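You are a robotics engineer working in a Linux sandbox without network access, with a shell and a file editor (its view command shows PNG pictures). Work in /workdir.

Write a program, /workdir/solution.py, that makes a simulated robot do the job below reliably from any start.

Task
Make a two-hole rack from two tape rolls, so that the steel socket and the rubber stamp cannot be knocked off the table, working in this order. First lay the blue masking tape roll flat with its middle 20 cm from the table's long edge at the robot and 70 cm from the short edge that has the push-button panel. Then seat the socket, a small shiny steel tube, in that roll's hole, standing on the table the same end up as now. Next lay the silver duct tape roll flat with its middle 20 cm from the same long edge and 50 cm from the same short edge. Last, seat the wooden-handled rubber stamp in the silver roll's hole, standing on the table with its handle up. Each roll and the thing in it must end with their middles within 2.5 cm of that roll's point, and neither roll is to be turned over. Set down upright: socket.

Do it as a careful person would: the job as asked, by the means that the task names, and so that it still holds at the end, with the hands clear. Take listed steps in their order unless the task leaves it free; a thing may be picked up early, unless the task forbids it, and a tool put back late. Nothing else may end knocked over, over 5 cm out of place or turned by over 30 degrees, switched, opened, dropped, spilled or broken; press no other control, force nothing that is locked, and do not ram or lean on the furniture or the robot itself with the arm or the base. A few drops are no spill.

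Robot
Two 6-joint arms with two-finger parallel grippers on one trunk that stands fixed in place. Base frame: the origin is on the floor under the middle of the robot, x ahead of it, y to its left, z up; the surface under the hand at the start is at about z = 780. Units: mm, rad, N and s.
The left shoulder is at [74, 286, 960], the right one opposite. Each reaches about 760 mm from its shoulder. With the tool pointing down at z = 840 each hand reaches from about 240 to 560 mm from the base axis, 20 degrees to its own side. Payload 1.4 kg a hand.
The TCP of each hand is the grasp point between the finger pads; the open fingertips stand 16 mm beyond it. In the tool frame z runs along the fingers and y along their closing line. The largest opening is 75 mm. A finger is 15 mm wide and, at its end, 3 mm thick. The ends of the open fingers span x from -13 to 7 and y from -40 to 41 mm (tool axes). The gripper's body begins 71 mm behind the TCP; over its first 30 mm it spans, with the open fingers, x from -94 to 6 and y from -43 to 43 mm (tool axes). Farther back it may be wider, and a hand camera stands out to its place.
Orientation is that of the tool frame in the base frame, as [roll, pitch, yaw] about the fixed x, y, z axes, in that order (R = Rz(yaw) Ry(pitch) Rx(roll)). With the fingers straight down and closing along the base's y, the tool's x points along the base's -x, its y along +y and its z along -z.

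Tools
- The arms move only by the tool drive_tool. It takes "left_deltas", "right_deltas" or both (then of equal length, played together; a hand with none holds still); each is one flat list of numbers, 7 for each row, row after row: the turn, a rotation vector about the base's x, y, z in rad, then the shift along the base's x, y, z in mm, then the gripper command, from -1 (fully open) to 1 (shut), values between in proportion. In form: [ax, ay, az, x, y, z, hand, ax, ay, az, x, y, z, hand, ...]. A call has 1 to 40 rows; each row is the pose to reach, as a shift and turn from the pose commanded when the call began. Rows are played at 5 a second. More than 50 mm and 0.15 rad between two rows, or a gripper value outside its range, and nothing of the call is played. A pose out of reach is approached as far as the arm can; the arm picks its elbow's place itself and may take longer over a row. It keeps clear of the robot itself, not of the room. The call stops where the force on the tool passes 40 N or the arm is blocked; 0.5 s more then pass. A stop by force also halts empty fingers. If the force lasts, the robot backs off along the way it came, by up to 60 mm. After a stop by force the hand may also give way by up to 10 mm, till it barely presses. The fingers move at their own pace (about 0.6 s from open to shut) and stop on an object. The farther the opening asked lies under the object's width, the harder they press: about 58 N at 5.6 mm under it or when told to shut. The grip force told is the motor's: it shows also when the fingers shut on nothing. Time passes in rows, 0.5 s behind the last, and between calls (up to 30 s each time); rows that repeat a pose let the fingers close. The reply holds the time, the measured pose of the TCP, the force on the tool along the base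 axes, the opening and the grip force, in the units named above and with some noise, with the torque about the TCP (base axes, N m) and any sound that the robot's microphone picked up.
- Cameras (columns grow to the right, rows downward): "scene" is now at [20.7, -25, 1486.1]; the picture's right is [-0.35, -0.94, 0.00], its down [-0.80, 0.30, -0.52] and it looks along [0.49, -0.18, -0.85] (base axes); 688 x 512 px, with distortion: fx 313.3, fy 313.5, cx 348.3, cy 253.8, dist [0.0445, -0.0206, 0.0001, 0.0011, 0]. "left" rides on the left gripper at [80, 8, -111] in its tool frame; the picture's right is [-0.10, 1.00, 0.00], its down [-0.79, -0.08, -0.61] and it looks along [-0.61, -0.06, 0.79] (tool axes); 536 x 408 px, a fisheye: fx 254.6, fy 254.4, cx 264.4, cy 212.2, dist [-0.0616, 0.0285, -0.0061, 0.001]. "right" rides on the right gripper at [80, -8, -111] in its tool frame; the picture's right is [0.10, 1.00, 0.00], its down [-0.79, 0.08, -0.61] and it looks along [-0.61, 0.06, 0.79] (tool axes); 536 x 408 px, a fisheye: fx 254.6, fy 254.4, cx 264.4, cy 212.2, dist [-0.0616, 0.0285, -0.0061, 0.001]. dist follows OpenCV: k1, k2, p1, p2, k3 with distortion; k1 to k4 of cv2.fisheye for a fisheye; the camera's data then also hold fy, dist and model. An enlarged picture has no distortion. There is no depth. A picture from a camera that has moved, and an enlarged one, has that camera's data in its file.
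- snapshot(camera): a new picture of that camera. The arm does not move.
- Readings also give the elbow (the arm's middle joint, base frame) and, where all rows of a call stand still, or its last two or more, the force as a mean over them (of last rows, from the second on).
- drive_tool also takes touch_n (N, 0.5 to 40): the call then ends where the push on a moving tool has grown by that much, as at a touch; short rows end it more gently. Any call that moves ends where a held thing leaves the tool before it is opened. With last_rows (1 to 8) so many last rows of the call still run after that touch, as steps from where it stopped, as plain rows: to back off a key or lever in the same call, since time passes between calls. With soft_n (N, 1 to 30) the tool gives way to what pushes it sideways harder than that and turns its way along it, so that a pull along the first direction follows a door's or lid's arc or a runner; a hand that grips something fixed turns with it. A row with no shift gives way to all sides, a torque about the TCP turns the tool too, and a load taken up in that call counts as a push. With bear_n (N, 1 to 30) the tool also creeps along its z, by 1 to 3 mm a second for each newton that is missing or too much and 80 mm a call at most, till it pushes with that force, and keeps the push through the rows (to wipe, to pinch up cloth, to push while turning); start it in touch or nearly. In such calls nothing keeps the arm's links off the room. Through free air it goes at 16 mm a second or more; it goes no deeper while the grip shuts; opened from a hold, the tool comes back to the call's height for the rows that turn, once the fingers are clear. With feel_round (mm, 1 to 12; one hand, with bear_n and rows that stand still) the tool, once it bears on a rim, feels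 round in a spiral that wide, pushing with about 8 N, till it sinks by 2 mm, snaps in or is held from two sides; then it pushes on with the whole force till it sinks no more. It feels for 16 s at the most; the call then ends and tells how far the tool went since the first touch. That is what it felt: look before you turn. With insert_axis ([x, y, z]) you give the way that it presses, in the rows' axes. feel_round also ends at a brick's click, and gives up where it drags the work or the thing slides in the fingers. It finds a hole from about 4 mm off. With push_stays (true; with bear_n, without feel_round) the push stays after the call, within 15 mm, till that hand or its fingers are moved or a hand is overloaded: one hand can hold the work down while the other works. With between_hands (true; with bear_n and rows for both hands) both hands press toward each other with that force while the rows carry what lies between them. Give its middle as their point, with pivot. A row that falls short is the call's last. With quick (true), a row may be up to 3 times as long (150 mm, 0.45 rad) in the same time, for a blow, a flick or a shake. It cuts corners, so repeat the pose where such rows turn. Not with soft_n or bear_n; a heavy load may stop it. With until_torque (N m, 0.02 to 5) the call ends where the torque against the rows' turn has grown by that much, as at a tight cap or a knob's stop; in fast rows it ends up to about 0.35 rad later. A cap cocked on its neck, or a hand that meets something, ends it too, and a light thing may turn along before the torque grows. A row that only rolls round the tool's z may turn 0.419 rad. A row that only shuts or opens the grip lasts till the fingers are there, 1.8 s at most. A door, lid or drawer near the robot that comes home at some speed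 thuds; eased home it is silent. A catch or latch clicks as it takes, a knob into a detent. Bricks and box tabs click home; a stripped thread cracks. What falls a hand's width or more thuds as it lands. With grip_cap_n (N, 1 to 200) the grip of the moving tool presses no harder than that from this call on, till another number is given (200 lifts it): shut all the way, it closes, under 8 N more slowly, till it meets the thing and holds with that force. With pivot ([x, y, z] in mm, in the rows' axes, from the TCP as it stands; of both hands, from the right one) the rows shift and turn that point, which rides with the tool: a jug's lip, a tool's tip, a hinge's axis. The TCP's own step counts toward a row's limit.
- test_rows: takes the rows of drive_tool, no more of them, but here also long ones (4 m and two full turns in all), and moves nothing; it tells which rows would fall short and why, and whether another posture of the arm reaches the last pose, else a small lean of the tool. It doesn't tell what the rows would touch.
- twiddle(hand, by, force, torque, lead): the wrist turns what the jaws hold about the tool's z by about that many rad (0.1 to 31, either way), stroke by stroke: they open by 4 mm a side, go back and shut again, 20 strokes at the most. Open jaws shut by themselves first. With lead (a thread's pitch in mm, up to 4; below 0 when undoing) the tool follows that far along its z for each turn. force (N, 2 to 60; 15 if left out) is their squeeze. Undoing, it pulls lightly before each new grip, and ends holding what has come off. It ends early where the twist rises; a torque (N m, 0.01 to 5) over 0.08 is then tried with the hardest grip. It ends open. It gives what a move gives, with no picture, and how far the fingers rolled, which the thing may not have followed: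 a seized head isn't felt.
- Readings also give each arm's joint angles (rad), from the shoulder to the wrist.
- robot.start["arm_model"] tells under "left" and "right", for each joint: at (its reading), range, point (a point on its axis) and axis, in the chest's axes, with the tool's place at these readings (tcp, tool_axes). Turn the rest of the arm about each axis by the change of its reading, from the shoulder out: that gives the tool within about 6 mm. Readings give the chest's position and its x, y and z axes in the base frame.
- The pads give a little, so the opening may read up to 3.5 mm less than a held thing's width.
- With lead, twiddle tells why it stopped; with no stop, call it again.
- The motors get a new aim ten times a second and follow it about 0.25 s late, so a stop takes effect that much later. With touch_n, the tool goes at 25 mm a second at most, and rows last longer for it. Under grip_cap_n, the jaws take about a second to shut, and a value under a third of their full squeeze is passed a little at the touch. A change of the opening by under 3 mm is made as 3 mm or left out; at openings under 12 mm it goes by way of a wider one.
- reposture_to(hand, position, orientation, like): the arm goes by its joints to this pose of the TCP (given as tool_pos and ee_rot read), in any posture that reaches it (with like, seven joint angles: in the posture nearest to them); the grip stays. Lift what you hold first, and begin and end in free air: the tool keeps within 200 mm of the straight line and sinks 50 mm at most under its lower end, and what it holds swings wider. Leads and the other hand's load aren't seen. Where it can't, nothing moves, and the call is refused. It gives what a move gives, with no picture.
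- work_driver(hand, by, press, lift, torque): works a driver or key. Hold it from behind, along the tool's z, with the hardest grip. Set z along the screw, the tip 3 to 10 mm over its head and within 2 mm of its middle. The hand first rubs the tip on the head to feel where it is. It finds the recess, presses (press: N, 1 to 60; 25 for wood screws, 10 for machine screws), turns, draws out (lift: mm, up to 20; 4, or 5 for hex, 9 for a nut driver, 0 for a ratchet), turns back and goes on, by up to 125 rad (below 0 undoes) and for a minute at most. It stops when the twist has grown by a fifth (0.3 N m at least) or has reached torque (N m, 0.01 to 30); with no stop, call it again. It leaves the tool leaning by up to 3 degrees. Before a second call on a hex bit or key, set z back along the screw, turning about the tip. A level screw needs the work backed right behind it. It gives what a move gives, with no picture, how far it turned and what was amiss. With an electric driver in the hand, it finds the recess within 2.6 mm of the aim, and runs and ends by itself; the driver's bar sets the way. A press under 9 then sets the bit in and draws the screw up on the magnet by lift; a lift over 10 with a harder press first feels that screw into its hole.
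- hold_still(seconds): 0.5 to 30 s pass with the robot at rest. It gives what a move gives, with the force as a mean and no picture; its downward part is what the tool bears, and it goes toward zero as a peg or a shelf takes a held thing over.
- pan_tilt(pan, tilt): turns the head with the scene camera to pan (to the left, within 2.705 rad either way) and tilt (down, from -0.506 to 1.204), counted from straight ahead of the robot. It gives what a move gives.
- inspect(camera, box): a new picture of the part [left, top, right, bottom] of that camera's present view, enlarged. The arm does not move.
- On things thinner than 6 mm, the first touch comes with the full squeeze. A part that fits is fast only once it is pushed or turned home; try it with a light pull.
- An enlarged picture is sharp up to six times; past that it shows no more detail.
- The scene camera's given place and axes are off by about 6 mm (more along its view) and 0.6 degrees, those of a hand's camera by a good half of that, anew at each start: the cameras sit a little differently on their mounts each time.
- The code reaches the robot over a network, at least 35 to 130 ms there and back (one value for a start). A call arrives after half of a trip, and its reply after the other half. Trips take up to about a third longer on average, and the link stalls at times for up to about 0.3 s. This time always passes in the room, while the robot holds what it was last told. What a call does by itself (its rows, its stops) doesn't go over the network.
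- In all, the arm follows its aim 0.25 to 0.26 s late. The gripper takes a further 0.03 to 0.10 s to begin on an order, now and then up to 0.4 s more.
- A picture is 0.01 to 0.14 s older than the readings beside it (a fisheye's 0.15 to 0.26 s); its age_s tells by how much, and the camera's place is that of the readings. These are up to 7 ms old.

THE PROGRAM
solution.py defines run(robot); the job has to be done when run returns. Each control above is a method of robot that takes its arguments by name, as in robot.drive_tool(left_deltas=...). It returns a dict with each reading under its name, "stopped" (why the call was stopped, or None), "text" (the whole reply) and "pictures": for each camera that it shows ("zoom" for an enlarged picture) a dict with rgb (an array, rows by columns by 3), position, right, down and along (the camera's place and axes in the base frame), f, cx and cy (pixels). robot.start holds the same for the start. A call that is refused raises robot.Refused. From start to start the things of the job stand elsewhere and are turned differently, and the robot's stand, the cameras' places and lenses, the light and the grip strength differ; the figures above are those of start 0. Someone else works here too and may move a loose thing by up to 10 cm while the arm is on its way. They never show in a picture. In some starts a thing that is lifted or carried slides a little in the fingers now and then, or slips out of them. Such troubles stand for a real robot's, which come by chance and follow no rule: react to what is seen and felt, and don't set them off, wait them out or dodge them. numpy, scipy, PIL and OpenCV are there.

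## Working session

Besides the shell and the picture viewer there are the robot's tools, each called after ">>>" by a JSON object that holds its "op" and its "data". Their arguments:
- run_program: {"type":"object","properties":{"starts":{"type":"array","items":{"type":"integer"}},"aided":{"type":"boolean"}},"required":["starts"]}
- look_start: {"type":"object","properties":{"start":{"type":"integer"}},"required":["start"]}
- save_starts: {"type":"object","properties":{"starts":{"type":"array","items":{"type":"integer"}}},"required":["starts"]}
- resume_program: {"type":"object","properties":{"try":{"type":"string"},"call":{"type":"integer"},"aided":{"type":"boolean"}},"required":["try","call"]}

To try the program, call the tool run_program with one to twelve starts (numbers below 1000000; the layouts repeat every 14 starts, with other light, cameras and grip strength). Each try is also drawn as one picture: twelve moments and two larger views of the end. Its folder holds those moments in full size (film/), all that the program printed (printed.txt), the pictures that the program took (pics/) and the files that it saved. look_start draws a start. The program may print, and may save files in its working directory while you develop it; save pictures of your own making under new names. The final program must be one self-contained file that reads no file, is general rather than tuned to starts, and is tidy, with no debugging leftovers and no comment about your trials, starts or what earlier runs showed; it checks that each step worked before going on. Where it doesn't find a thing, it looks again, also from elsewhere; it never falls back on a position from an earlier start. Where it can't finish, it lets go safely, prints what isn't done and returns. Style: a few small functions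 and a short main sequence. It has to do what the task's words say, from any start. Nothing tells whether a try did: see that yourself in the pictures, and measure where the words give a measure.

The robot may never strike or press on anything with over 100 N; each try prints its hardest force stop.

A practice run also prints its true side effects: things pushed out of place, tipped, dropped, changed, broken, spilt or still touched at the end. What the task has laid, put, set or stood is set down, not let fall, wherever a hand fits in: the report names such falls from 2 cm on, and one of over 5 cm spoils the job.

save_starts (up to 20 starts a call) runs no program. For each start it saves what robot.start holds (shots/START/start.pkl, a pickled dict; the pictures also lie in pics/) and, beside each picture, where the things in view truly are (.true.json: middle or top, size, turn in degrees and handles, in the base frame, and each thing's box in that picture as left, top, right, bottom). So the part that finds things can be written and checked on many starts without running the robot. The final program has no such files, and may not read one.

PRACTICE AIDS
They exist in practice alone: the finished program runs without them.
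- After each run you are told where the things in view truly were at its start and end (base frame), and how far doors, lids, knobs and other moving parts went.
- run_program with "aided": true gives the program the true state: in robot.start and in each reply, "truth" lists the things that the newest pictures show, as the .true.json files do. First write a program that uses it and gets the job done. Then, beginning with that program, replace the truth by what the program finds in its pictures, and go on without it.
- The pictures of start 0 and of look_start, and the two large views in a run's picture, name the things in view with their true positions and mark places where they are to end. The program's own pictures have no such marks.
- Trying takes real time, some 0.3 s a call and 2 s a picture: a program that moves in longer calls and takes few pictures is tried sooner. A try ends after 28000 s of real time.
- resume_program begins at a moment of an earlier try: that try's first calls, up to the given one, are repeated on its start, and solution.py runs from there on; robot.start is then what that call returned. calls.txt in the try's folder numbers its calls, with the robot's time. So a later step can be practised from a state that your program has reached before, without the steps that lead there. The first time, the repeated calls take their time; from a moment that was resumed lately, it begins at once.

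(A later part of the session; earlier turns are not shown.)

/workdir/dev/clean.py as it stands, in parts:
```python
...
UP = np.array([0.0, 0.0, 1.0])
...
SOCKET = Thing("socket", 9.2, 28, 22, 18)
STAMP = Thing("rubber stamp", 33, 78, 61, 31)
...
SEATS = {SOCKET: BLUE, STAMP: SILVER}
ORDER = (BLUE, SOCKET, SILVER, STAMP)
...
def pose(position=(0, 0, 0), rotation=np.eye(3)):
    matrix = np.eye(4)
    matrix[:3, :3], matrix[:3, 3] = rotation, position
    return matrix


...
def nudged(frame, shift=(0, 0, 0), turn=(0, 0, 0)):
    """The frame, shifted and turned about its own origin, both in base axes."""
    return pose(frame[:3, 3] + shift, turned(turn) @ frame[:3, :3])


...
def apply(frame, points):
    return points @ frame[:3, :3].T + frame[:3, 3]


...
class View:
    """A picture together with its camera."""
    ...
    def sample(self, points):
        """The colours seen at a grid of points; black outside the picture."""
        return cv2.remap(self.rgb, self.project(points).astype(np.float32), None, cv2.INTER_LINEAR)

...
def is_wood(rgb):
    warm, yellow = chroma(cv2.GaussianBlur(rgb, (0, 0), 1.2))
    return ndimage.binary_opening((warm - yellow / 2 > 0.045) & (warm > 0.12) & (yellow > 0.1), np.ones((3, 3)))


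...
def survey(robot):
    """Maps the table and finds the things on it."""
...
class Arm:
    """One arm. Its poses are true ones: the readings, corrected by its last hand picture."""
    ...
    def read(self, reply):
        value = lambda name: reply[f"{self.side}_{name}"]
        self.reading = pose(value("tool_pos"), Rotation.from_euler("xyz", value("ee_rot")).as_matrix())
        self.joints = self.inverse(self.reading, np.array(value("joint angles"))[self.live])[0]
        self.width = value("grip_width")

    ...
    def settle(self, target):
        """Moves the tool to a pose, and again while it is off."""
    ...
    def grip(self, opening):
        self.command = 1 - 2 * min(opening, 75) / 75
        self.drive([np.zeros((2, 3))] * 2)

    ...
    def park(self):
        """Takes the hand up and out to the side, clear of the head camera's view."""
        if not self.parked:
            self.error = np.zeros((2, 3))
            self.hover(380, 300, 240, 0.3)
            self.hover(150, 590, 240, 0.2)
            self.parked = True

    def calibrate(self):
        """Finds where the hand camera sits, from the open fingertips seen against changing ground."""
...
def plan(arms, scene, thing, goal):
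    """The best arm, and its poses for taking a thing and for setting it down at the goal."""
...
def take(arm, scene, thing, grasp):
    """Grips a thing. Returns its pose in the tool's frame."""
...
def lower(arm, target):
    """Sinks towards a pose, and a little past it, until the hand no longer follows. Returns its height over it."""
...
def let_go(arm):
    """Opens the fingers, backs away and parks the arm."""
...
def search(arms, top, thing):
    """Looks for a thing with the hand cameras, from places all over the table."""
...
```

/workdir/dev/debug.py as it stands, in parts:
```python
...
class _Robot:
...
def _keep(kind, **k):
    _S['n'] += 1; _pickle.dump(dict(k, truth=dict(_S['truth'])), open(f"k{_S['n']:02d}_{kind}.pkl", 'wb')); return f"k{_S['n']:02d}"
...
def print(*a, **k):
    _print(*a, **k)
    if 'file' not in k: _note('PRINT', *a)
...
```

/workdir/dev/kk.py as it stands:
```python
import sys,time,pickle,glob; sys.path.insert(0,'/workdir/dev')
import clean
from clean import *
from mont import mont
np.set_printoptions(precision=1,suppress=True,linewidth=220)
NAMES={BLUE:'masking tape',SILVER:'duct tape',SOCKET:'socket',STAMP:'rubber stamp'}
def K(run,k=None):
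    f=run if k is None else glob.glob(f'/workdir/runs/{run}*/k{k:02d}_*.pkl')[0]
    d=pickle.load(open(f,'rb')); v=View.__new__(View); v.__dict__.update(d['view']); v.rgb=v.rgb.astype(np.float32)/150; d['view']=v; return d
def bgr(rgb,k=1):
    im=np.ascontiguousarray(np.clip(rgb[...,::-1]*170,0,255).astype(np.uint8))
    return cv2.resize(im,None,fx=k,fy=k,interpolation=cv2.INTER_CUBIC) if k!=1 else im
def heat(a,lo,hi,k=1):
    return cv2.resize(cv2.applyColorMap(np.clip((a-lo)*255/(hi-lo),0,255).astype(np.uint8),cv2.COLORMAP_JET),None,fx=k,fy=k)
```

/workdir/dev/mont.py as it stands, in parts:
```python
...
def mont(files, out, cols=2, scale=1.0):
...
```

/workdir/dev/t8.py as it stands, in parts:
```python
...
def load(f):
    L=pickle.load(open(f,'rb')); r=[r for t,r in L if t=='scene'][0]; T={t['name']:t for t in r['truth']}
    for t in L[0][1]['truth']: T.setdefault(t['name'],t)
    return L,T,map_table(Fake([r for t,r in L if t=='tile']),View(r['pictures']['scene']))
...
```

```bash
cd /workdir && cat > dev/t30.py <<'E'
from kk import *
ims=[]
for k in (16,17,18,19):
    d=K('012_start34',k); v=d['view']; im=bgr(v.rgb); w=is_wood(v.rgb)
    cs,_=cv2.findContours(w.astype(np.uint8),cv2.RETR_LIST,cv2.CHAIN_APPROX_NONE); cv2.drawContours(im,cs,-1,(0,255,0),1)
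    ims.append(cv2.resize(im[100:400,120:420],None,fx=2,fy=2,interpolation=cv2.INTER_CUBIC))
cv2.imwrite('/tmp/a.png',np.vstack([np.hstack(ims[:2]),np.hstack(ims[2:])]))
E
python3 dev/t30.py; grep -A16 "PLAN silver" runs/011_start15/notes.txt | cut -c1-230 | tail -8; cat dev/mont.py
```

```text
[99 t=172]   follow left 1 [509.5  77.8 816.8] tilt 25.2 head -21 off [1.  0.3 2.8] [-0.2 -0.1  0.4] F [-3.7, 1.3, 0.4] w 50.0 
[100 t=174]   follow left 1 [507.7  75.6 814. ] tilt 25.1 head -21 off [-0.8 -1.9 -0. ] [ 0.1 -0.1 -0.4] F [0.6, -0.4, 1.7] w 50.0 
[101 t=175]   grip 0 19.6 58.8 [507.7  73.7 814.8] tilt 25.2 head -22
[101 t=175] TAKEN silver duct tape roll [10.8 51.9 32.9] [-42.6  -0.8 -90.5]
[102 t=176]   follow left 1 [503.8  75.3 834.5] tilt 23.8 head -22 off [ -3.9   1.6 -10.3] [ 0.7  1.3 -0.1] F [-0.3, 0.3, -2.7] w 17.8 true [530.0, 114.0, 806.0] tilt 1 yaw -95.0 z [782.0, 831.0]
[103 t=177]   follow left 1 [504.4  75.  838.9] tilt 24.2 head -22 off [-3.3  1.3 -5.9] [ 0.5  1.  -0.1] F [4.1, -1.5, -3.5] w 17.8 true [531.0, 114.0, 810.0] tilt 1 yaw -95.0 z [785.0, 835.0]
[104 t=178]   follow left 1 [506.5  74.8 843.4] tilt 24.7 head -22 off [-1.2  1.1 -1.4] [0.3 0.4 0.1] F [1.5, -1.4, -4.0] w 17.8 true [533.0, 113.0, 815.0] tilt 1 yaw -95.0 z [789.0, 840.0]
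[105 t=180]   follow left 3 [479.8  28.3 846.4] tilt 25.7 head -27 off [ 2.3 -0.7  1.6] [-0.6 -0.3  0.4] F [1.8, -0.7, -2.6] w 17.8 true [510.0, 65.0, 817.0] tilt 2 yaw -100.0 z [790.0, 844.0]
import cv2, numpy as np, sys
def mont(files, out, cols=2, scale=1.0):
    ims=[cv2.imread(f) if isinstance(f,str) else f for f in files]
    ims=[cv2.resize(i,None,fx=scale,fy=scale,interpolation=cv2.INTER_AREA if scale<1 else cv2.INTER_CUBIC) for i in ims]
    h=max(i.shape[0] for i in ims); w=max(i.shape[1] for i in ims)
    rows=(len(ims)+cols-1)//cols
    M=np.zeros((rows*h,cols*w,3),np.uint8)
    for k,i in enumerate(ims):
        M[(k//cols)*h:(k//cols)*h+i.shape[0],(k%cols)*w:(k%cols)*w+i.shape[1]]=i
    cv2.imwrite(out,M)
if __name__=='__main__':
    mont(sys.argv[4:],sys.argv[1],int(sys.argv[2]),float(sys.argv[3]))
```

View /tmp/a.png

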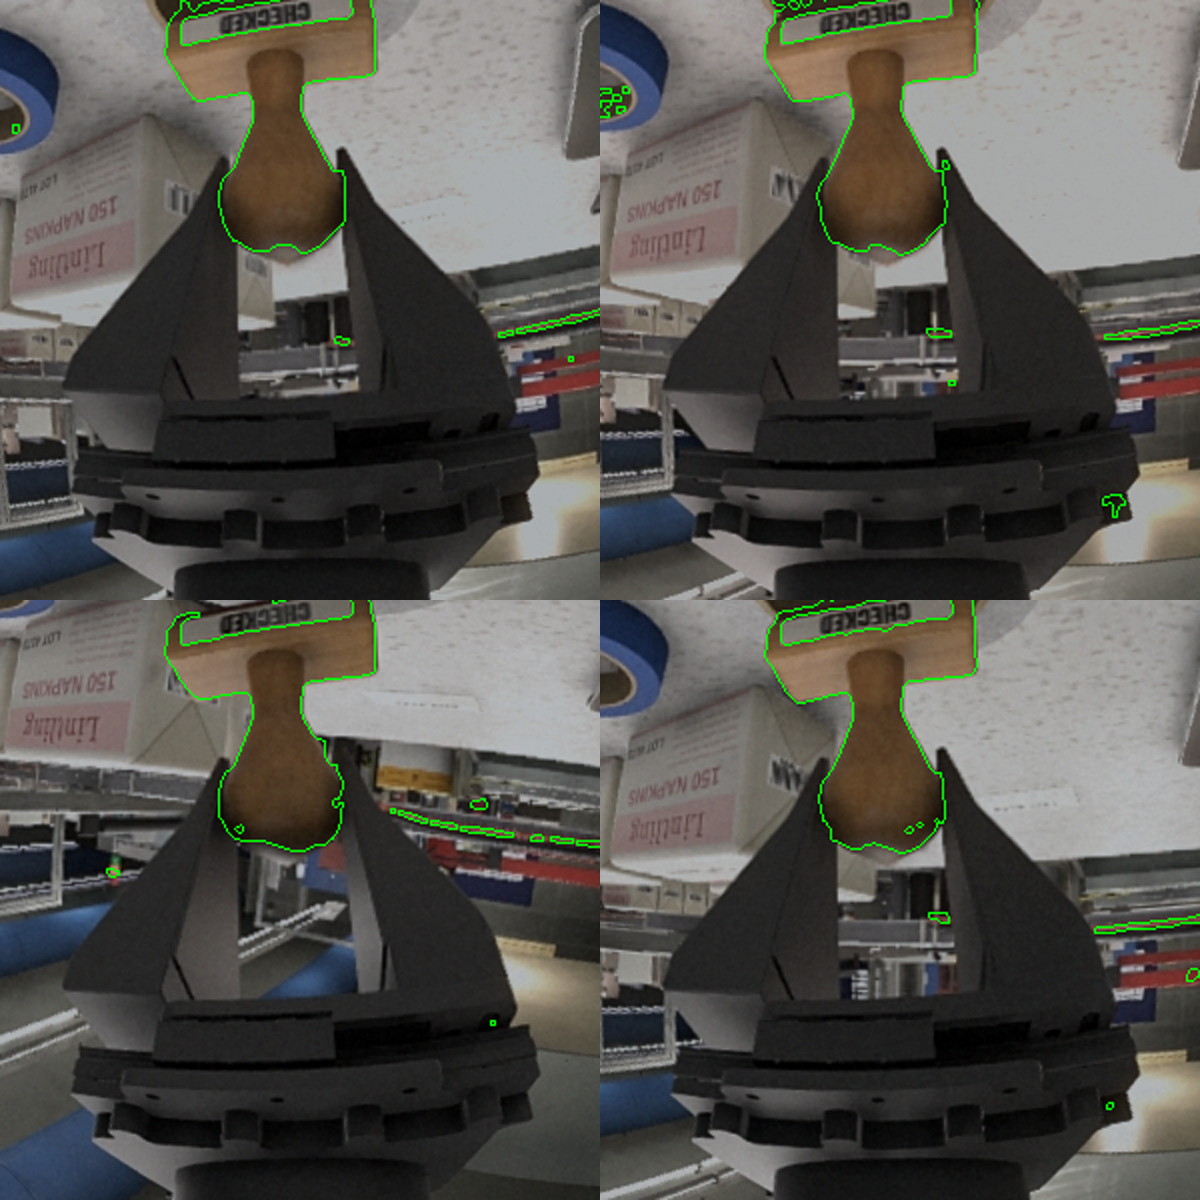

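```bash
cd /workdir && cat > dev/t30.py <<'E'
from kk import *
ims=[]
for r,k in (('012_start34',16),('012_start34',17),('012_start34',19),('012_start31',26),('012_start31',27),('012_start27',21)):
    try: d=K(r,k)
    except Exception as e: print(r,k,e); continue
    v=d['view']; im=bgr(v.rgb); w=is_wood(v.rgb)
    im=cv2.resize(im[10:190,160:370],None,fx=2,fy=2,interpolation=cv2.INTER_CUBIC)
    cs,_=cv2.findContours(np.kron(w[10:190,160:370],np.ones((2,2))).astype(np.uint8),cv2.RETR_LIST,cv2.CHAIN_APPROX_NONE); cv2.drawContours(im,cs,-1,(0,255,0),1)
    ims.append(im)
mont(ims,'/tmp/a.png',3)
E
python3 dev/t30.py; grep -h " fit " runs/01[012]*/notes.txt | cut -c1-200 | awk '{print $4, $9, $10}' | head -0;  grep -H " fit " runs/01[012]*/notes.txt | sed -E 's/runs.(.*).notes.txt:.* fit (\S+) .* tilt (\S+) head .* guess .* tilt (\S+) head.* tilt ([0-9]+) yaw.*/\1 \2 fit \3 guess \4 true \5/' | awk '{printf "%s | ", $0; if (NR%3==0) print ""}'
```

```text
010_start0 0.91 fit 5.1 guess 0.9 true 1 | 010_start0 0.94 fit 1.6 guess 0.6 true 5 | 010_start1 0.93 fit 4.9 guess 1.2 true 2 | 
010_start1 0.96 fit 2.8 guess 0.4 true 4 | 010_start1 0.90 fit 1.0 guess 0.3 true 2 | 010_start1 0.93 fit 0.5 guess 0.2 true 0 | 
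010_start10 0.85 fit 2.5 guess 1.8 true 2 | 010_start10 0.99 fit 0.9 guess 0.4 true 1 | 010_start12 0.90 fit 1.8 guess 1.1 true 1 | 
010_start12 0.93 fit 2.1 guess 0.6 true 2 | 010_start13 0.86 fit 2.8 guess 1.8 true 2 | 010_start13 0.96 fit 0.7 guess 0.4 true 2 | 
010_start3 0.99 fit 3.3 guess 1.8 true 3 | 010_start3 0.99 fit 1.3 guess 0.5 true 1 | 010_start4 0.74 fit 5.1 guess 1.4 true 1 | 
010_start4 0.84 fit 4.3 guess 0.2 true 5 | 010_start6 1.00 fit 1.6 guess 2.8 true 3 | 010_start6 0.99 fit 0.4 guess 0.2 true 1 | 
010_start6 0.99 fit 0.7 guess 0.7 true 2 | 010_start6 0.99 fit 0.6 guess 0.6 true 2 | 010_start6 0.99 fit 0.1 guess 0.4 true 1 | 
010_start6 0.99 fit 0.3 guess 0.4 true 1 | 010_start6 0.99 fit 0.5 guess 0.5 true 2 | 010_start6 0.99 fit 0.1 guess 0.1 true 1 | 
010_start7 0.77 fit 4.8 guess 1.5 true 2 | 010_start7 0.97 fit 2.0 guess 0.7 true 3 | 010_start8 0.98 fit 4.9 guess 0.5 true 1 | 
010_start8 0.95 fit 1.3 guess 0.1 true 4 | 010_start9 0.78 fit 5.3 guess 0.7 true 0 | 010_start9 0.87 fit 2.2 guess 0.5 true 5 | 
011_start14 0.92 fit 4.1 guess 2.8 true 2 | 011_start14 0.96 fit 2.2 guess 0.2 true 3 | 011_start15 0.96 fit 4.1 guess 0.9 true 0 | 
011_start15 0.96 fit 0.9 guess 0.6 true 4 | 011_start16 0.91 fit 3.5 guess 0.7 true 1 | 011_start16 0.95 fit 1.7 guess 0.5 true 4 | 
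011_start17 0.99 fit 1.5 guess 1.2 true 1 | 011_start17 0.94 fit 0.9 guess 0.1 true 2 | 011_start18 0.93 fit 4.2 guess 1.2 true 1 | 
011_start18 0.89 fit 1.2 guess 0.2 true 5 | 011_start19 0.98 fit 1.1 guess 0.8 true 1 | 011_start19 0.92 fit 5.2 guess 0.2 true 1 | 
011_start20 0.94 fit 1.0 guess 0.7 true 1 | 011_start20 0.97 fit 1.0 guess 0.2 true 1 | 011_start21 0.90 fit 5.7 guess 0.7 true 1 | 
011_start21 0.92 fit 4.3 guess 0.7 true 6 | 011_start22 0.91 fit 2.6 guess 0.6 true 1 | 011_start22 0.97 fit 2.5 guess 0.4 true 2 | 
011_start23 0.92 fit 6.9 guess 0.4 true 0 | 011_start23 0.88 fit 4.2 guess 0.7 true 7 | 011_start24 0.86 fit 3.6 guess 1.1 true 1 | 
011_start24 0.92 fit 0.9 guess 0.8 true 3 | 011_start25 0.95 fit 2.1 guess 1.0 true 0 | 011_start25 0.93 fit 4.9 guess 0.1 true 2 | 
012_start26 0.92 fit 2.0 guess 0.9 true 1 | 012_start26 0.97 fit 1.9 guess 0.1 true 2 | 012_start27 0.86 fit 8.3 guess 0.4 true 1 | 
012_start27 0.89 fit 4.5 guess 0.9 true 8 | 012_start28 0.91 fit 6.0 guess 1.3 true 2 | 012_start28 0.94 fit 3.0 guess 0.4 true 4 | 
012_start29 0.96 fit 4.5 guess 1.0 true 1 | 012_start29 0.96 fit 2.3 guess 0.3 true 4 | 012_start30 0.96 fit 5.6 guess 0.9 true 1 | 
012_start30 0.94 fit 2.0 guess 0.5 true 6 | 012_start31 0.99 fit 1.8 guess 1.3 true 1 | 012_start31 0.94 fit 1.6 guess 0.2 true 3 | 
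012_start31 0.93 fit 1.3 guess 0.6 true 4 | 012_start31 0.97 fit 0.7 guess 0.1 true 3 | 012_start32 0.90 fit 4.7 guess 0.9 true 1 | 
012_start32 0.92 fit 5.1 guess 0.4 true 6 | 012_start33 0.84 fit 1.9 guess 1.0 true 1 | 012_start33 0.93 fit 5.4 guess 0.2 true 1 | 
012_start34 0.92 fit 3.8 guess 0.6 true 0 | 012_start34 0.77 fit 21.8 guess 0.3 true 4 | 012_start34 0.89 fit 18.3 guess 1.8 true 24 | 
012_start34 0.83 fit 1.2 guess 1.1 true 6 | 012_start35 0.90 fit 4.7 guess 0.6 true 0 | 012_start35 0.89 fit 1.4 guess 0.7 true 5 | 
012_start36 0.92 fit 1.8 guess 0.8 true 1 | 012_start36 0.97 fit 2.7 guess 0.1 true 1 | 012_start37 0.90 fit 6.4 guess 0.5 true 0 | 
012_start37 0.90 fit 6.3 guess 0.7 true 7 | 
```

View /tmp/a.png

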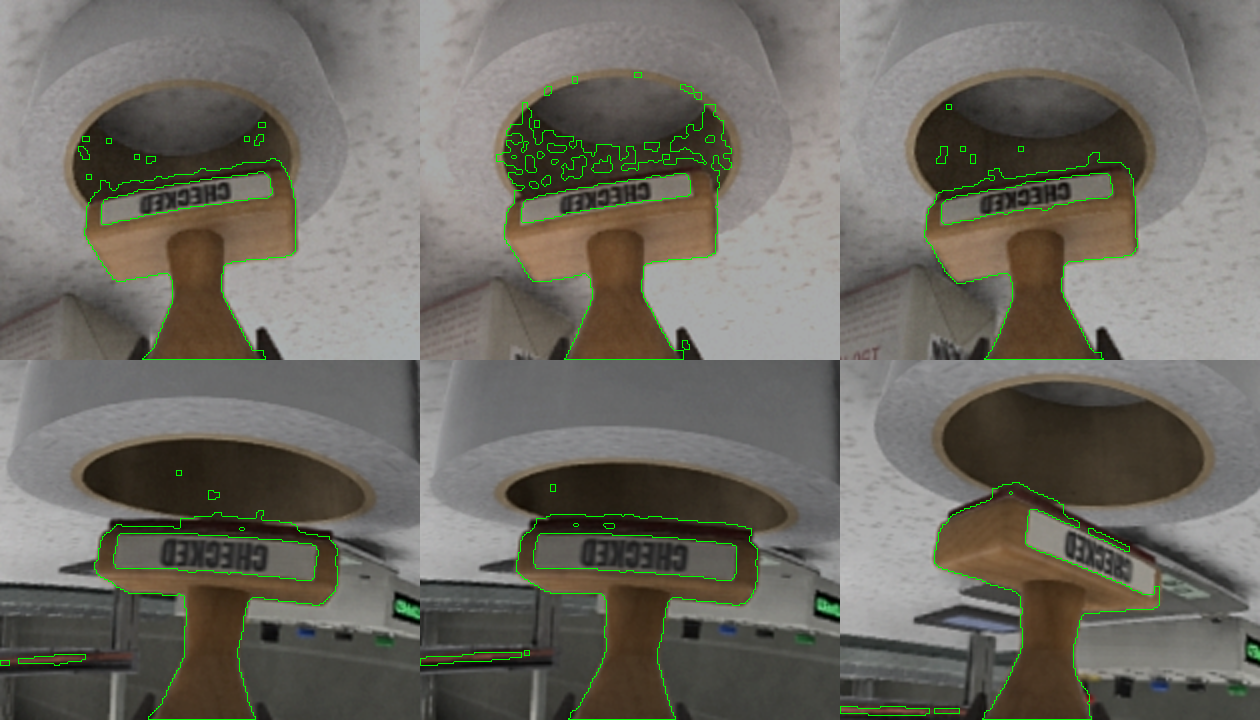

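```bash
cd /workdir && cat > dev/t31.py <<'E'
import re,glob,numpy as np
np.set_printoptions(precision=1,suppress=True,linewidth=200)
num=lambda s:np.array([float(x) for x in re.findall(r'-?\d+\.?\d*',s)])
G=[];F=[]
for f in sorted(glob.glob('runs/01[012]*/notes.txt')):
    L=open(f).read().split('\n')
    for i,l in enumerate(L):
        m=re.search(r' fit \S+ (\[.*?\]).*guess (\[.*?\]).*true (\[.*?\]) tilt (\d+).* z (\[.*?\])',l)
        n=m and re.search(r'find silver.*? (\[.*?\]).*true (\[.*?\])',L[i+1])
        if n:
            t=(num(m[3])-num(n[2]))[:2]; g=(num(m[2])-num(n[1]))[:2]-t; ft=(num(m[1])-num(n[1]))[:2]-t
            print(f[5:16],'guess',g,'fit',ft,'tilt',m[4],'dz',(num(m[2])[2]-num(m[5])[0]).round(1),(num(m[1])[2]-num(m[5])[0]).round(1)); G.append(g);F.append(ft); break
print(np.mean(G,0),np.std(G,0),np.mean(F,0),np.std(F,0))
E
python3 dev/t31.py; for r in 010_start9 010_start13; do grep -B4 "left the tool" runs/$r/notes.txt | cut -c1-220; done
```

```text
011_start14 guess [-3.9  1.3] fit [-2.2  0.5] tilt 2 dz 1.4 0.4
011_start15 guess [-0.6 -1.1] fit [-3.1 -1.7] tilt 0 dz -0.5 -0.4
011_start16 guess [1.3 0.6] fit [-0.2  0. ] tilt 1 dz 0.1 0.3
011_start17 guess [0.  0.2] fit [-1.2 -1.8] tilt 1 dz 1.0 2.0
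011_start18 guess [-0.3  0.8] fit [ 0.9 -1.1] tilt 1 dz 0.5 -0.1
011_start19 guess [-0.1 -0.5] fit [-0.7 -0.8] tilt 1 dz 1.3 0.9
011_start20 guess [0.6 1.9] fit [-1.7  0.9] tilt 1 dz 0.7 -0.7
011_start21 guess [-0.3  1.9] fit [ 0.6 -1.5] tilt 1 dz -0.6 -0.8
011_start22 guess [-2.8 -0.3] fit [-1.3 -1.6] tilt 1 dz 0.1 0.7
011_start23 guess [1.1 1.2] fit [ 0.6 -1.9] tilt 0 dz 3.0 1.1
011_start24 guess [-1.5  0.1] fit [-0.7  1. ] tilt 1 dz -0.4 0.2
011_start25 guess [ 0.3 -0.2] fit [-1.3 -0.3] tilt 0 dz -1.0 -0.2
012_start26 guess [-1.4  0.6] fit [-2.   0.5] tilt 1 dz 0.7 -0.4
012_start27 guess [-0.4  1.3] fit [0.8 2.3] tilt 1 dz 1.1 1.0
012_start28 guess [-0.9 -3.7] fit [-2.4  0.5] tilt 2 dz 5.7 1.7
012_start29 guess [-0.5 -0.4] fit [-3.6 -2.4] tilt 1 dz 1.3 0.9
012_start30 guess [ 2.5 -0.2] fit [-2.1  0.6] tilt 1 dz 0.9 -0.4
012_start31 guess [ 1.6 -0.8] fit [-2.2 -2.2] tilt 1 dz 1.1 2.0
012_start32 guess [0.1 1.1] fit [-0.2 -1. ] tilt 1 dz 1.0 0.0
012_start33 guess [ 0.3 -1.1] fit [-1.5 -0.6] tilt 1 dz -0.1 1.1
012_start34 guess [-1.8 -0.6] fit [-3.3  1.1] tilt 0 dz 0.4 -2.3
012_start35 guess [0.5 1.5] fit [ 1.2 -1.4] tilt 0 dz -0.1 -1.0
012_start36 guess [-1.5 -1. ] fit [-1.  -1.1] tilt 1 dz 0.7 0.8
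012_start37 guess [-1.2  2.4] fit [-0.5 -0.9] tilt 0 dz 0.7 0.7
[-0.4  0.2] [1.4 1.3] [-1.1 -0.5] [1.3 1.2]
[96 t=171]   grip 0 20.7 58.6 [402.  240.7 813.7] tilt 24.8 head -2
[96 t=171] TAKEN silver duct tape roll [ 8.6 47.6 32.9] [-41.9  -0.4 -90.8]
[97 t=172]   follow left 1 [393.7 241.5 835.7] tilt 22.9 head -2 off [-8.3  0.8 -8. ] [0.2 1.9 0.1] F [-0.6, 0.0, -4.2] w 20.7 true [410.0, 293.0, 827.0] tilt 3 yaw -142.0 z [800.0, 854.0]
[98 t=174]   follow left 1 [401.7 240.5 843. ] tilt 24.6 head -2 off [-0.3 -0.2 -0.7] [-0.3  0.2  0. ] F [0.6, -0.3, -5.4] w 20.7 true [418.0, 291.0, 833.0] tilt 1 yaw -142.0 z [807.0, 859.0]
[99 t=176] STOP/SOUND drive_tool stopped in row 5 (left hand): the held thing left the tool; the commanded pose is now the measured one ["left joints allow a turn about the tool's z of: [2.269, -1.92]", 'stopped in row 5
--
[101 t=178]   follow left 1 [421.4 137.2 863.9] tilt 26.5 head -17 off [-2.   0.5 -2.7] [0.3 0.4 0. ] F [-1.1, 0.6, -2.0] w 35.9 
[102 t=179]   follow left 1 [406.1 143.3 939.1] tilt 27.2 head -17 off [2.3 0.8 0.4] [-0.  -0.1 -0.1] F [-1.5, -0.1, -4.6] w 35.9 
[103 t=181]   follow left 1 [ 372.8  150.6 1038.2] tilt 27.5 head -17 off [ 0.4 -1.3 -0.8] [-0.2 -0.4  0.1] F [4.9, -0.5, 1.0] w 35.9 
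[104 t=187]   follow left 2 [ 150.   591.9 1022.3] tilt 11.7 head 72 off [0.  1.9 2.3] [ 0.1 -0.4 -0.4] F [-0.8, -0.7, -1.0] w 35.9 
[104 t=187] PRINT the left arm was stopped: stopped in row 5 (left hand): the held thing left the tool; the commanded pose is now the measured one
[175 t=290]   find silver duct tape roll [434.5  17.6 780. ] tilt 0.0 head -0 near [434.3  17.7 780. ] true [436.0, 11.0, 804.0] tilt 0 yaw -7.0 z [780.0, 828.0] 0.1s
[176 t=293]   follow right 1 [396.7  46.6 813.1] tilt 34.8 head 40 off [-0.5 -2.  -0.9] [-0.   0.3  0.1] F [0.2, 1.0, 0.1] w 49.7 
[177 t=294]   grip 0 20.6 59.1 [398.7  48.3 814.1] tilt 35.3 head 40
[177 t=294] TAKEN silver duct tape roll [ 13.6 -46.7  32. ] [-57.7   0.3 -81.6]
[178 t=296] STOP/SOUND drive_tool stopped in row 5 (right hand): the held thing left the tool; the commanded pose is now the measured one ["right joints allow a turn about the tool's z of: [2.094, -2.094]", 'stopped in r
--
[180 t=298]   follow right 1 [393.2  44.4 891. ] tilt 33.5 head 41 off [ 0.4 -0.6 -2.7] [-0.3  0.4  0. ] F [-0.4, 0.8, -2.5] w 36.0 
[181 t=300]   follow right 1 [374.1  28.5 963.4] tilt 34.3 head 41 off [0.1 0.2 0.4] [ 0.2 -0.4  0.2] F [0.6, -1.4, -1.7] w 36.0 
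[182 t=301]   follow right 1 [ 342.8    2.7 1059.9] tilt 34.3 head 41 off [-1.2  1.1  0.9] [ 0.3 -0.3 -0. ] F [0.5, -0.5, -3.1] w 36.0 
[183 t=308]   follow right 2 [ 149.6 -592.  1022.4] tilt 11.6 head -73 off [-0.4 -2.   2.4] [-0.3  0.2 -0.2] F [0.3, -0.6, 0.8] w 36.0 
[183 t=308] PRINT the right arm was stopped: stopped in row 5 (right hand): the held thing left the tool; the commanded pose is now the measured one
```

```bash
cd /workdir && cat > dev/exp_slide.py <<'E'

def run(robot):
    robot=_Robot(robot)
    arms=[Arm(robot,s) for s in ('left','right')]
    for a in arms: a.calibrate(); a.park()
    scene=survey(robot)
    def shot(arm,thing,held,tag,d):
        v=View(robot.snapshot(camera=arm.side)['pictures'][arm.side]); v.pose=arm.mount
        dd=dict(v.__dict__); dd['rgb']=v.rgb.astype(np.uint8)
        _keep('shot',view=dd,thing=thing.name,held=held,tag=tag,d=d,tool=arm.tool,width=arm.width)
    for thing in ORDER:
        try:
            goal=scene.points[SEATS.get(thing,thing)]
            arm,taking,setting=plan(arms,scene,thing,goal)
            held=take(arm,scene,thing,taking); base=arm.tool
            shot(arm,thing,held,'grip',0)
            for d in (0,7,14,20) if thing is not STAMP else (0,6,10):
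                if d:
                    arm.grip(thing.grip_width+16); arm.settle(nudged(base,d*UP)); arm.grip(0)
                at=arm.tool; dd=at[2,3]-base[2,3]
                arm.settle(nudged(at,30*UP)); shot(arm,thing,held,'lift',dd)
                if d==0 and thing in SEATS:
                    arm.settle(nudged(at,(47 if thing is SOCKET else 70)*UP)); shot(arm,thing,held,'high',dd)
                arm.settle(nudged(at,12*UP)); lower(arm,at)
        except Trouble as t: print(t)
        let_go(arm)
E
cat dev/clean.py dev/debug.py dev/exp_slide.py > solution.py; python3 -c "import solution"
```

```text
(no output)
```

>>> {"op": "run_program", "data": {"starts": [29,30,32,33,34], "aided": true}}

```text
start 29: the program ran to its end; ended at 400 s after 312 calls; force stops 0; side effects: none; picture: runs/013_start29/film.png
truly, at the start (base frame, mm): masking tape middle [459.0, -308.0, 792.0], turned 114.0 degrees; white table front strip top [435.0, -300.0, 780.0], turned -90.0 degrees; socket middle [365.0, -52.0, 794.0], turned 9.0 degrees; duct tape middle [535.0, 117.0, 804.0], turned -92.0 degrees; rubber stamp middle [679.0, -192.0, 819.0], turned -90.0 degrees
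truly, at the end (base frame, mm): masking tape middle [463.0, -307.0, 792.0], turned 116.0 degrees; white table front strip top [435.0, -300.0, 780.0], turned -90.0 degrees; socket middle [380.0, -37.0, 794.0], turned -6.0 degrees; duct tape middle [533.0, 117.0, 804.0], turned -86.0 degrees; rubber stamp middle [692.0, -191.0, 819.0], turned -90.0 degrees
truly, parts that move: kitchen scale tare button slides from 0 (shut) to 2 (open) mm: -0 at the start, -0 to -0 on the way, -0 at the end; belt start button slides from 0 (shut) to 4 (open) mm: -0 at the start, -0 to -0 on the way, -0 at the end

start 30: the program ran to its end; ended at 394 s after 308 calls; force stops 0; side effects: none; picture: runs/013_start30/film.png
truly, at the start (base frame, mm): masking tape middle [361.0, -100.0, 792.0], turned 110.0 degrees; white table front strip top [385.0, -300.0, 780.0], turned -90.0 degrees; socket middle [326.0, 15.0, 794.0], turned -157.0 degrees; duct tape middle [353.0, 147.0, 804.0], turned 64.0 degrees; rubber stamp middle [612.0, -8.0, 819.0], turned -90.0 degrees; white box middle [610.0, -204.0, 837.0], turned -86.0 degrees; kitchen scale tare button middle [584.0, 225.0, 799.0], slid to -0.0 (shut 0.0, open 2.0); kitchen scale middle [670.0, 280.0, 789.0], turned -90.0 degrees
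truly, at the end (base frame, mm): masking tape middle [369.0, -93.0, 792.0], turned 111.0 degrees; white table front strip top [385.0, -300.0, 780.0], turned -90.0 degrees; socket middle [327.0, 16.0, 794.0], turned -156.0 degrees; duct tape middle [351.0, 149.0, 804.0], turned 78.0 degrees; rubber stamp middle [614.0, -4.0, 819.0], turned -90.0 degrees
truly, parts that move: kitchen scale tare button slides from 0 (shut) to 2 (open) mm: -0 at the start, -0 to -0 on the way, -0 at the end; belt start button slides from 0 (shut) to 4 (open) mm: -0 at the start, -0 to -0 on the way, -0 at the end; belt stop button slides from 0 (shut) to 4 (open) mm: -0 at the start, -0 to -0 on the way, -0 at the end

start 32: the program ran to its end; ended at 397 s after 318 calls; force stops 0; side effects: none; picture: runs/013_start32/film.png
truly, at the start (base frame, mm): masking tape middle [458.0, -267.0, 792.0], turned 115.0 degrees; white table front strip top [485.0, -300.0, 780.0], turned -90.0 degrees; socket middle [515.0, 144.0, 794.0], turned -14.0 degrees; duct tape middle [482.0, 289.0, 804.0], turned 112.0 degrees; rubber stamp middle [681.0, 82.0, 819.0], turned -90.0 degrees
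truly, at the end (base frame, mm): masking tape middle [462.0, -265.0, 792.0], turned 114.0 degrees; white table front strip top [485.0, -300.0, 780.0], turned -90.0 degrees; socket middle [523.0, 152.0, 794.0], turned -16.0 degrees; duct tape middle [480.0, 288.0, 804.0], turned 120.0 degrees; rubber stamp middle [685.0, 78.0, 819.0], turned -90.0 degrees
truly, parts that move: kitchen scale tare button slides from 0 (shut) to 2 (open) mm: -0 at the start, -0 to -0 on the way, -0 at the end; belt start button slides from 0 (shut) to 4 (open) mm: -0 at the start, -0 to -0 on the way, -0 at the end; belt stop button slides from 0 (shut) to 4 (open) mm: -0 at the start, -0 to -0 on the way, -0 at the end

start 33: the program ran to its end; ended at 404 s after 312 calls; force stops 0; side effects: none; picture: runs/013_start33/film.png
truly, at the start (base frame, mm): masking tape middle [507.0, -202.0, 792.0], turned 17.0 degrees; white table front strip top [485.0, -350.0, 780.0], turned -90.0 degrees; socket middle [488.0, -62.0, 794.0], turned -61.0 degrees; duct tape middle [461.0, 192.0, 804.0], turned 130.0 degrees; rubber stamp middle [697.0, -33.0, 819.0], turned -90.0 degrees
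truly, at the end (base frame, mm): masking tape middle [510.0, -200.0, 792.0], turned 26.0 degrees; white table front strip top [485.0, -350.0, 780.0], turned -90.0 degrees; socket middle [497.0, -55.0, 794.0], turned -61.0 degrees; duct tape middle [463.0, 192.0, 804.0], turned 121.0 degrees; rubber stamp middle [705.0, -29.0, 819.0], turned -90.0 degrees
truly, parts that move: kitchen scale tare button slides from 0 (shut) to 2 (open) mm: -0 at the start, -0 to -0 on the way, -0 at the end; belt start button slides from 0 (shut) to 4 (open) mm: -0 at the start, -0 to -0 on the way, -0 at the end; belt stop button slides from 0 (shut) to 4 (open) mm: -0 at the start, -0 to -0 on the way, -0 at the end

start 34: the program ran to its end; ended at 396 s after 310 calls; force stops 0; side effects: none; picture: runs/013_start34/film.png
truly, at the start (base frame, mm): masking tape middle [417.0, 0.0, 792.0], turned -79.0 degrees; white table front strip top [485.0, -250.0, 780.0], turned -90.0 degrees; socket middle [560.0, 140.0, 794.0], turned -127.0 degrees; duct tape middle [469.0, 311.0, 804.0], turned 65.0 degrees; rubber stamp middle [628.0, 243.0, 819.0], turned -90.0 degrees
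truly, at the end (base frame, mm): masking tape middle [417.0, -5.0, 792.0], turned -65.0 degrees; white table front strip top [485.0, -250.0, 780.0], turned -90.0 degrees; socket middle [550.0, 121.0, 794.0], turned -114.0 degrees; duct tape middle [467.0, 311.0, 804.0], turned 70.0 degrees; rubber stamp middle [645.0, 241.0, 819.0], turned -90.0 degrees
truly, parts that move: kitchen scale tare button slides from 0 (shut) to 2 (open) mm: -0 at the start, -0 to -0 on the way, -0 at the end; belt start button slides from 0 (shut) to 4 (open) mm: -0 at the start, -0 to -0 on the way, -0 at the end; belt stop button slides from 0 (shut) to 4 (open) mm: -0 at the start, -0 to -0 on the way, -0 at the end; belt reset button slides from 0 (shut) to 4 (open) mm: -0 at the start, -0 to -0 on the way, -0 at the end; belt direction switch turns from 0 (shut) to 90 (open) degrees: 0 at the start, 0 to 0 on the way, 0 at the end
```

```bash
cd /workdir && cat > dev/t32.py <<'E'
from kk import *
def shots(run):
    for f in sorted(glob.glob(f'/workdir/runs/{run}/k*_shot.pkl')):
        d=pickle.load(open(f,'rb')); v=View.__new__(View); v.__dict__.update(d['view']); v.rgb=v.rgb.astype(np.float32); d['view']=v; yield d
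if __name__=='__main__':
    ims=[]
    for run,name in (('013_start29','blue'),('013_start29','socket'),('013_start32','socket'),('013_start29','silver'),('013_start33','rubber')):
        row=[]
        for d in shots(run):
            if d['thing'].startswith(name) and d['tag']!='high':
                im=np.ascontiguousarray(d['view'].rgb[...,::-1].astype(np.uint8))
                im=im[40:290,140:400].copy() if name!='socket' else cv2.resize(im[120:245,200:330],None,fx=2,fy=2,interpolation=cv2.INTER_CUBIC)
                cv2.putText(im,f"{d['tag']} {d['d']:.0f}",(5,15),0,0.5,(0,255,0)); row.append(im)
        ims+=row+[np.zeros_like(row[0])]*(5-len(row))
    mont(ims,'/tmp/a.png',5)
E
python3 dev/t32.py
```

```text
(no output)
```

View /tmp/a.png

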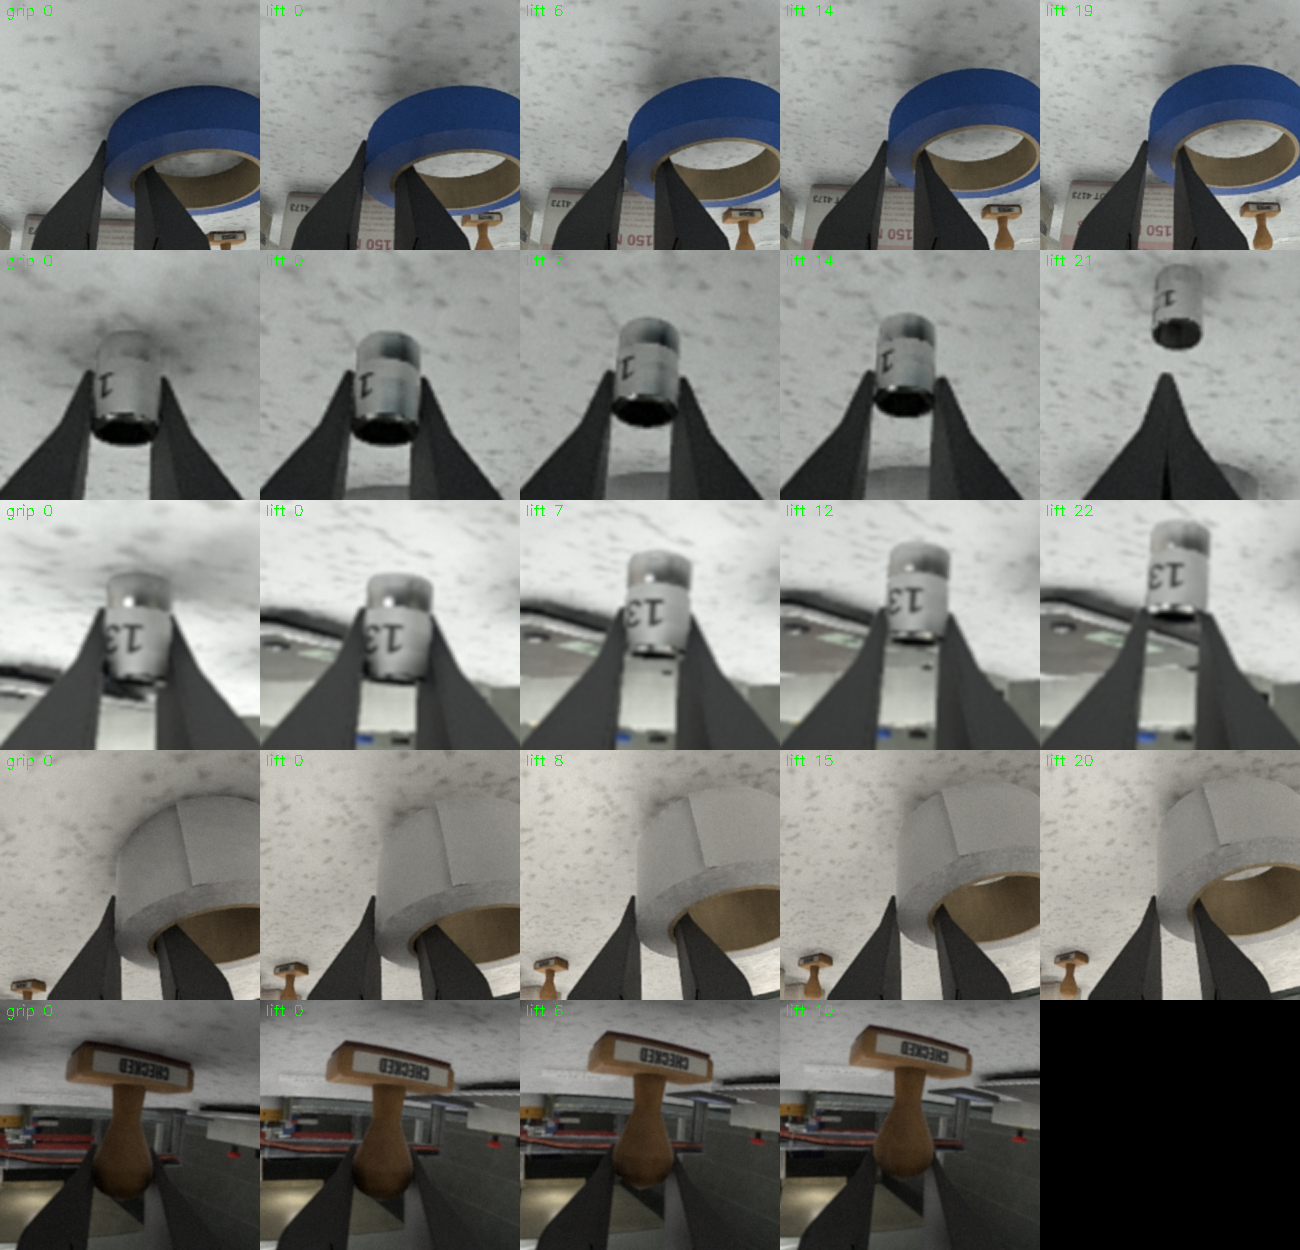

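```bash
cd /workdir && cat > dev/t33.py <<'E'
from t32 import *
def front(view,thing,held,margin,half):
    eye=apply(inv(held),view.pose[:3,3])*(1,1,0); toward=eye/norm(eye)
    up,side=np.mgrid[-margin[0]:thing.height+margin[1],-half:half+1]
    rgb=view.sample(apply(held,toward*(thing.radius if thing is not STAMP else 12)*0.85+up[...,None]*UP+side[...,None]*np.cross(toward,UP)))
    return np.gradient(cv2.GaussianBlur(np.log(rgb+10),(0,0),0.8),axis=0).astype(np.float32)
for run in ('013_start29','013_start30','013_start32','013_start33','013_start34'):
    out=''
    for d in shots(run):
        thing=[t for t in ORDER if t.name==d['thing']][0]
        if d['tag']=='grip':
            half=6 if thing in SEATS else 20
            ref=front(d['view'],thing,d['held'],(2,5 if thing in SEATS else 12),half); out+='\n  '+thing.name[:6]; continue
        now=front(d['view'],thing,d['held'],(2+35,(5 if thing in SEATS else 12)+5),half+2)
        s=cv2.matchTemplate(now,ref,cv2.TM_CCOEFF_NORMED).max(1); k=s.argmax(); far=np.abs(np.arange(len(s))-k)>4
        out+=f" | {d['tag'][0]}{d['d']:3.0f} -> {35-k:3d} {s[k]:.2f} ({s[far].max():.2f}) z{s[33:38].max():.2f}"
    print(run,out)
E
python3 dev/t33.py
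```

```text
013_start29 
  blue m | l  0 ->   0 0.80 (0.28) z0.80 | l  6 ->   5 0.74 (0.27) z0.13 | l 14 ->  13 0.66 (0.26) z0.15 | l 19 ->  16 0.62 (0.27) z0.04
  socket | l  0 ->   0 0.91 (0.82) z0.91 | h  0 ->   0 0.88 (0.80) z0.88 | l  7 ->   6 0.90 (0.78) z-0.18 | l 14 ->   9 0.87 (0.80) z-0.15 | l 21 ->  33 0.86 (0.23) z0.17
  silver | l  0 ->   0 0.95 (0.52) z0.95 | l  8 ->   8 0.88 (0.53) z0.02 | l 15 ->  14 0.66 (0.52) z0.03 | l 20 ->  16 0.46 (0.41) z0.02
  rubber | l  0 ->   0 0.74 (0.17) z0.74 | h  0 ->   0 0.91 (0.17) z0.91 | l  7 ->   6 0.52 (0.18) z0.18 | l 12 ->   9 0.62 (0.26) z0.26
013_start30 
  blue m | l  0 ->   0 0.78 (0.13) z0.78 | l  9 ->   7 0.67 (0.16) z0.05 | l 15 ->  12 0.61 (0.18) z0.03 | l 22 ->  18 0.60 (0.17) z-0.12
  socket | l  0 ->   0 0.87 (0.81) z0.87 | h  0 ->  28 0.81 (0.80) z0.80 | l  7 ->   6 0.88 (0.79) z0.28 | l 13 ->  11 0.88 (0.74) z-0.42 | l 18 ->  16 0.80 (0.21) z-0.04
  silver | l  0 ->   0 0.96 (0.10) z0.96 | l  7 ->   6 0.77 (0.11) z0.03 | l 15 ->  10 0.55 (0.13) z-0.05 | l 20 ->  12 0.48 (0.16) z-0.05
  rubber | l  0 ->   0 0.91 (0.11) z0.91 | h  0 ->   0 0.71 (0.14) z0.71 | l  8 ->   6 0.87 (0.13) z-0.09 | l 12 ->  11 0.85 (0.12) z0.03
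013_start32 
  blue m | l  0 ->   0 0.92 (0.23) z0.92 | l  8 ->   6 0.88 (0.24) z0.11 | l 16 ->  11 0.86 (0.27) z-0.05 | l 20 ->  14 0.87 (0.27) z-0.07
  socket | l  0 ->   1 0.66 (0.45) z0.66 | h  0 ->   1 0.62 (0.43) z0.62 | l  7 ->   7 0.79 (0.48) z-0.00 | l 12 ->  11 0.71 (0.50) z0.00 | l 22 ->  17 0.83 (0.20) z0.06
  silver | l  0 ->   0 0.96 (0.26) z0.96 | l  8 ->   6 0.87 (0.34) z0.16 | l 16 ->  13 0.85 (0.31) z0.05 | l 21 ->  17 0.54 (0.27) z-0.03
  rubber | l  0 ->   0 0.86 (0.17) z0.86 | h  0 ->   0 0.78 (0.17) z0.78 | l  7 ->   4 0.64 (0.20) z-0.01 | l 10 ->   7 0.84 (0.21) z0.16
013_start33 
  blue m | l  0 ->   0 0.90 (0.23) z0.90 | l  9 ->   7 0.84 (0.18) z0.01 | l 15 ->  14 0.83 (0.13) z-0.08 | l 22 ->  20 0.84 (0.03) z-0.12
  socket | l  0 ->   0 0.94 (0.74) z0.94 | h  0 ->   0 0.90 (0.76) z0.90 | l  8 ->   6 0.92 (0.82) z-0.38 | l 14 ->  12 0.88 (0.56) z0.16 | l 20 ->  16 0.88 (0.16) z0.16
  silver | l  0 ->   0 0.96 (0.05) z0.96 | l  7 ->   6 0.87 (0.04) z0.05 | l 14 ->  12 0.80 (0.05) z0.02 | l 22 ->  18 0.80 (0.27) z-0.02
  rubber | l  0 ->   0 0.83 (0.28) z0.83 | h  0 ->   0 0.78 (0.26) z0.78 | l  6 ->   5 0.67 (0.28) z0.13 | l 10 ->   9 0.52 (0.38) z0.38
013_start34 
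  blue m | l  0 ->   0 0.82 (0.25) z0.82 | l  6 ->   6 0.76 (0.26) z0.03 | l 13 ->  12 0.72 (0.27) z0.16 | l 22 ->  24 0.71 (0.18) z-0.12
  socket | l  0 ->   0 0.95 (0.48) z0.95 | h  0 ->   0 0.92 (0.44) z0.92 | l  8 ->   6 0.92 (0.52) z0.07 | l 16 ->  14 0.89 (0.59) z0.12 | l 25 ->   1 0.18 (0.13) z0.18
  silver | l  0 ->   0 0.93 (0.30) z0.93 | l  8 ->   6 0.63 (0.25) z0.07 | l 16 ->  10 0.55 (0.38) z0.03 | l 19 ->  11 0.49 (0.41) z0.00
  rubber | l  0 ->   0 0.91 (0.15) z0.91 | h  0 ->   0 0.90 (0.17) z0.90 | l  8 ->   5 0.89 (0.15) z0.06 | l 10 ->   4 0.53 (0.41) z0.05
```

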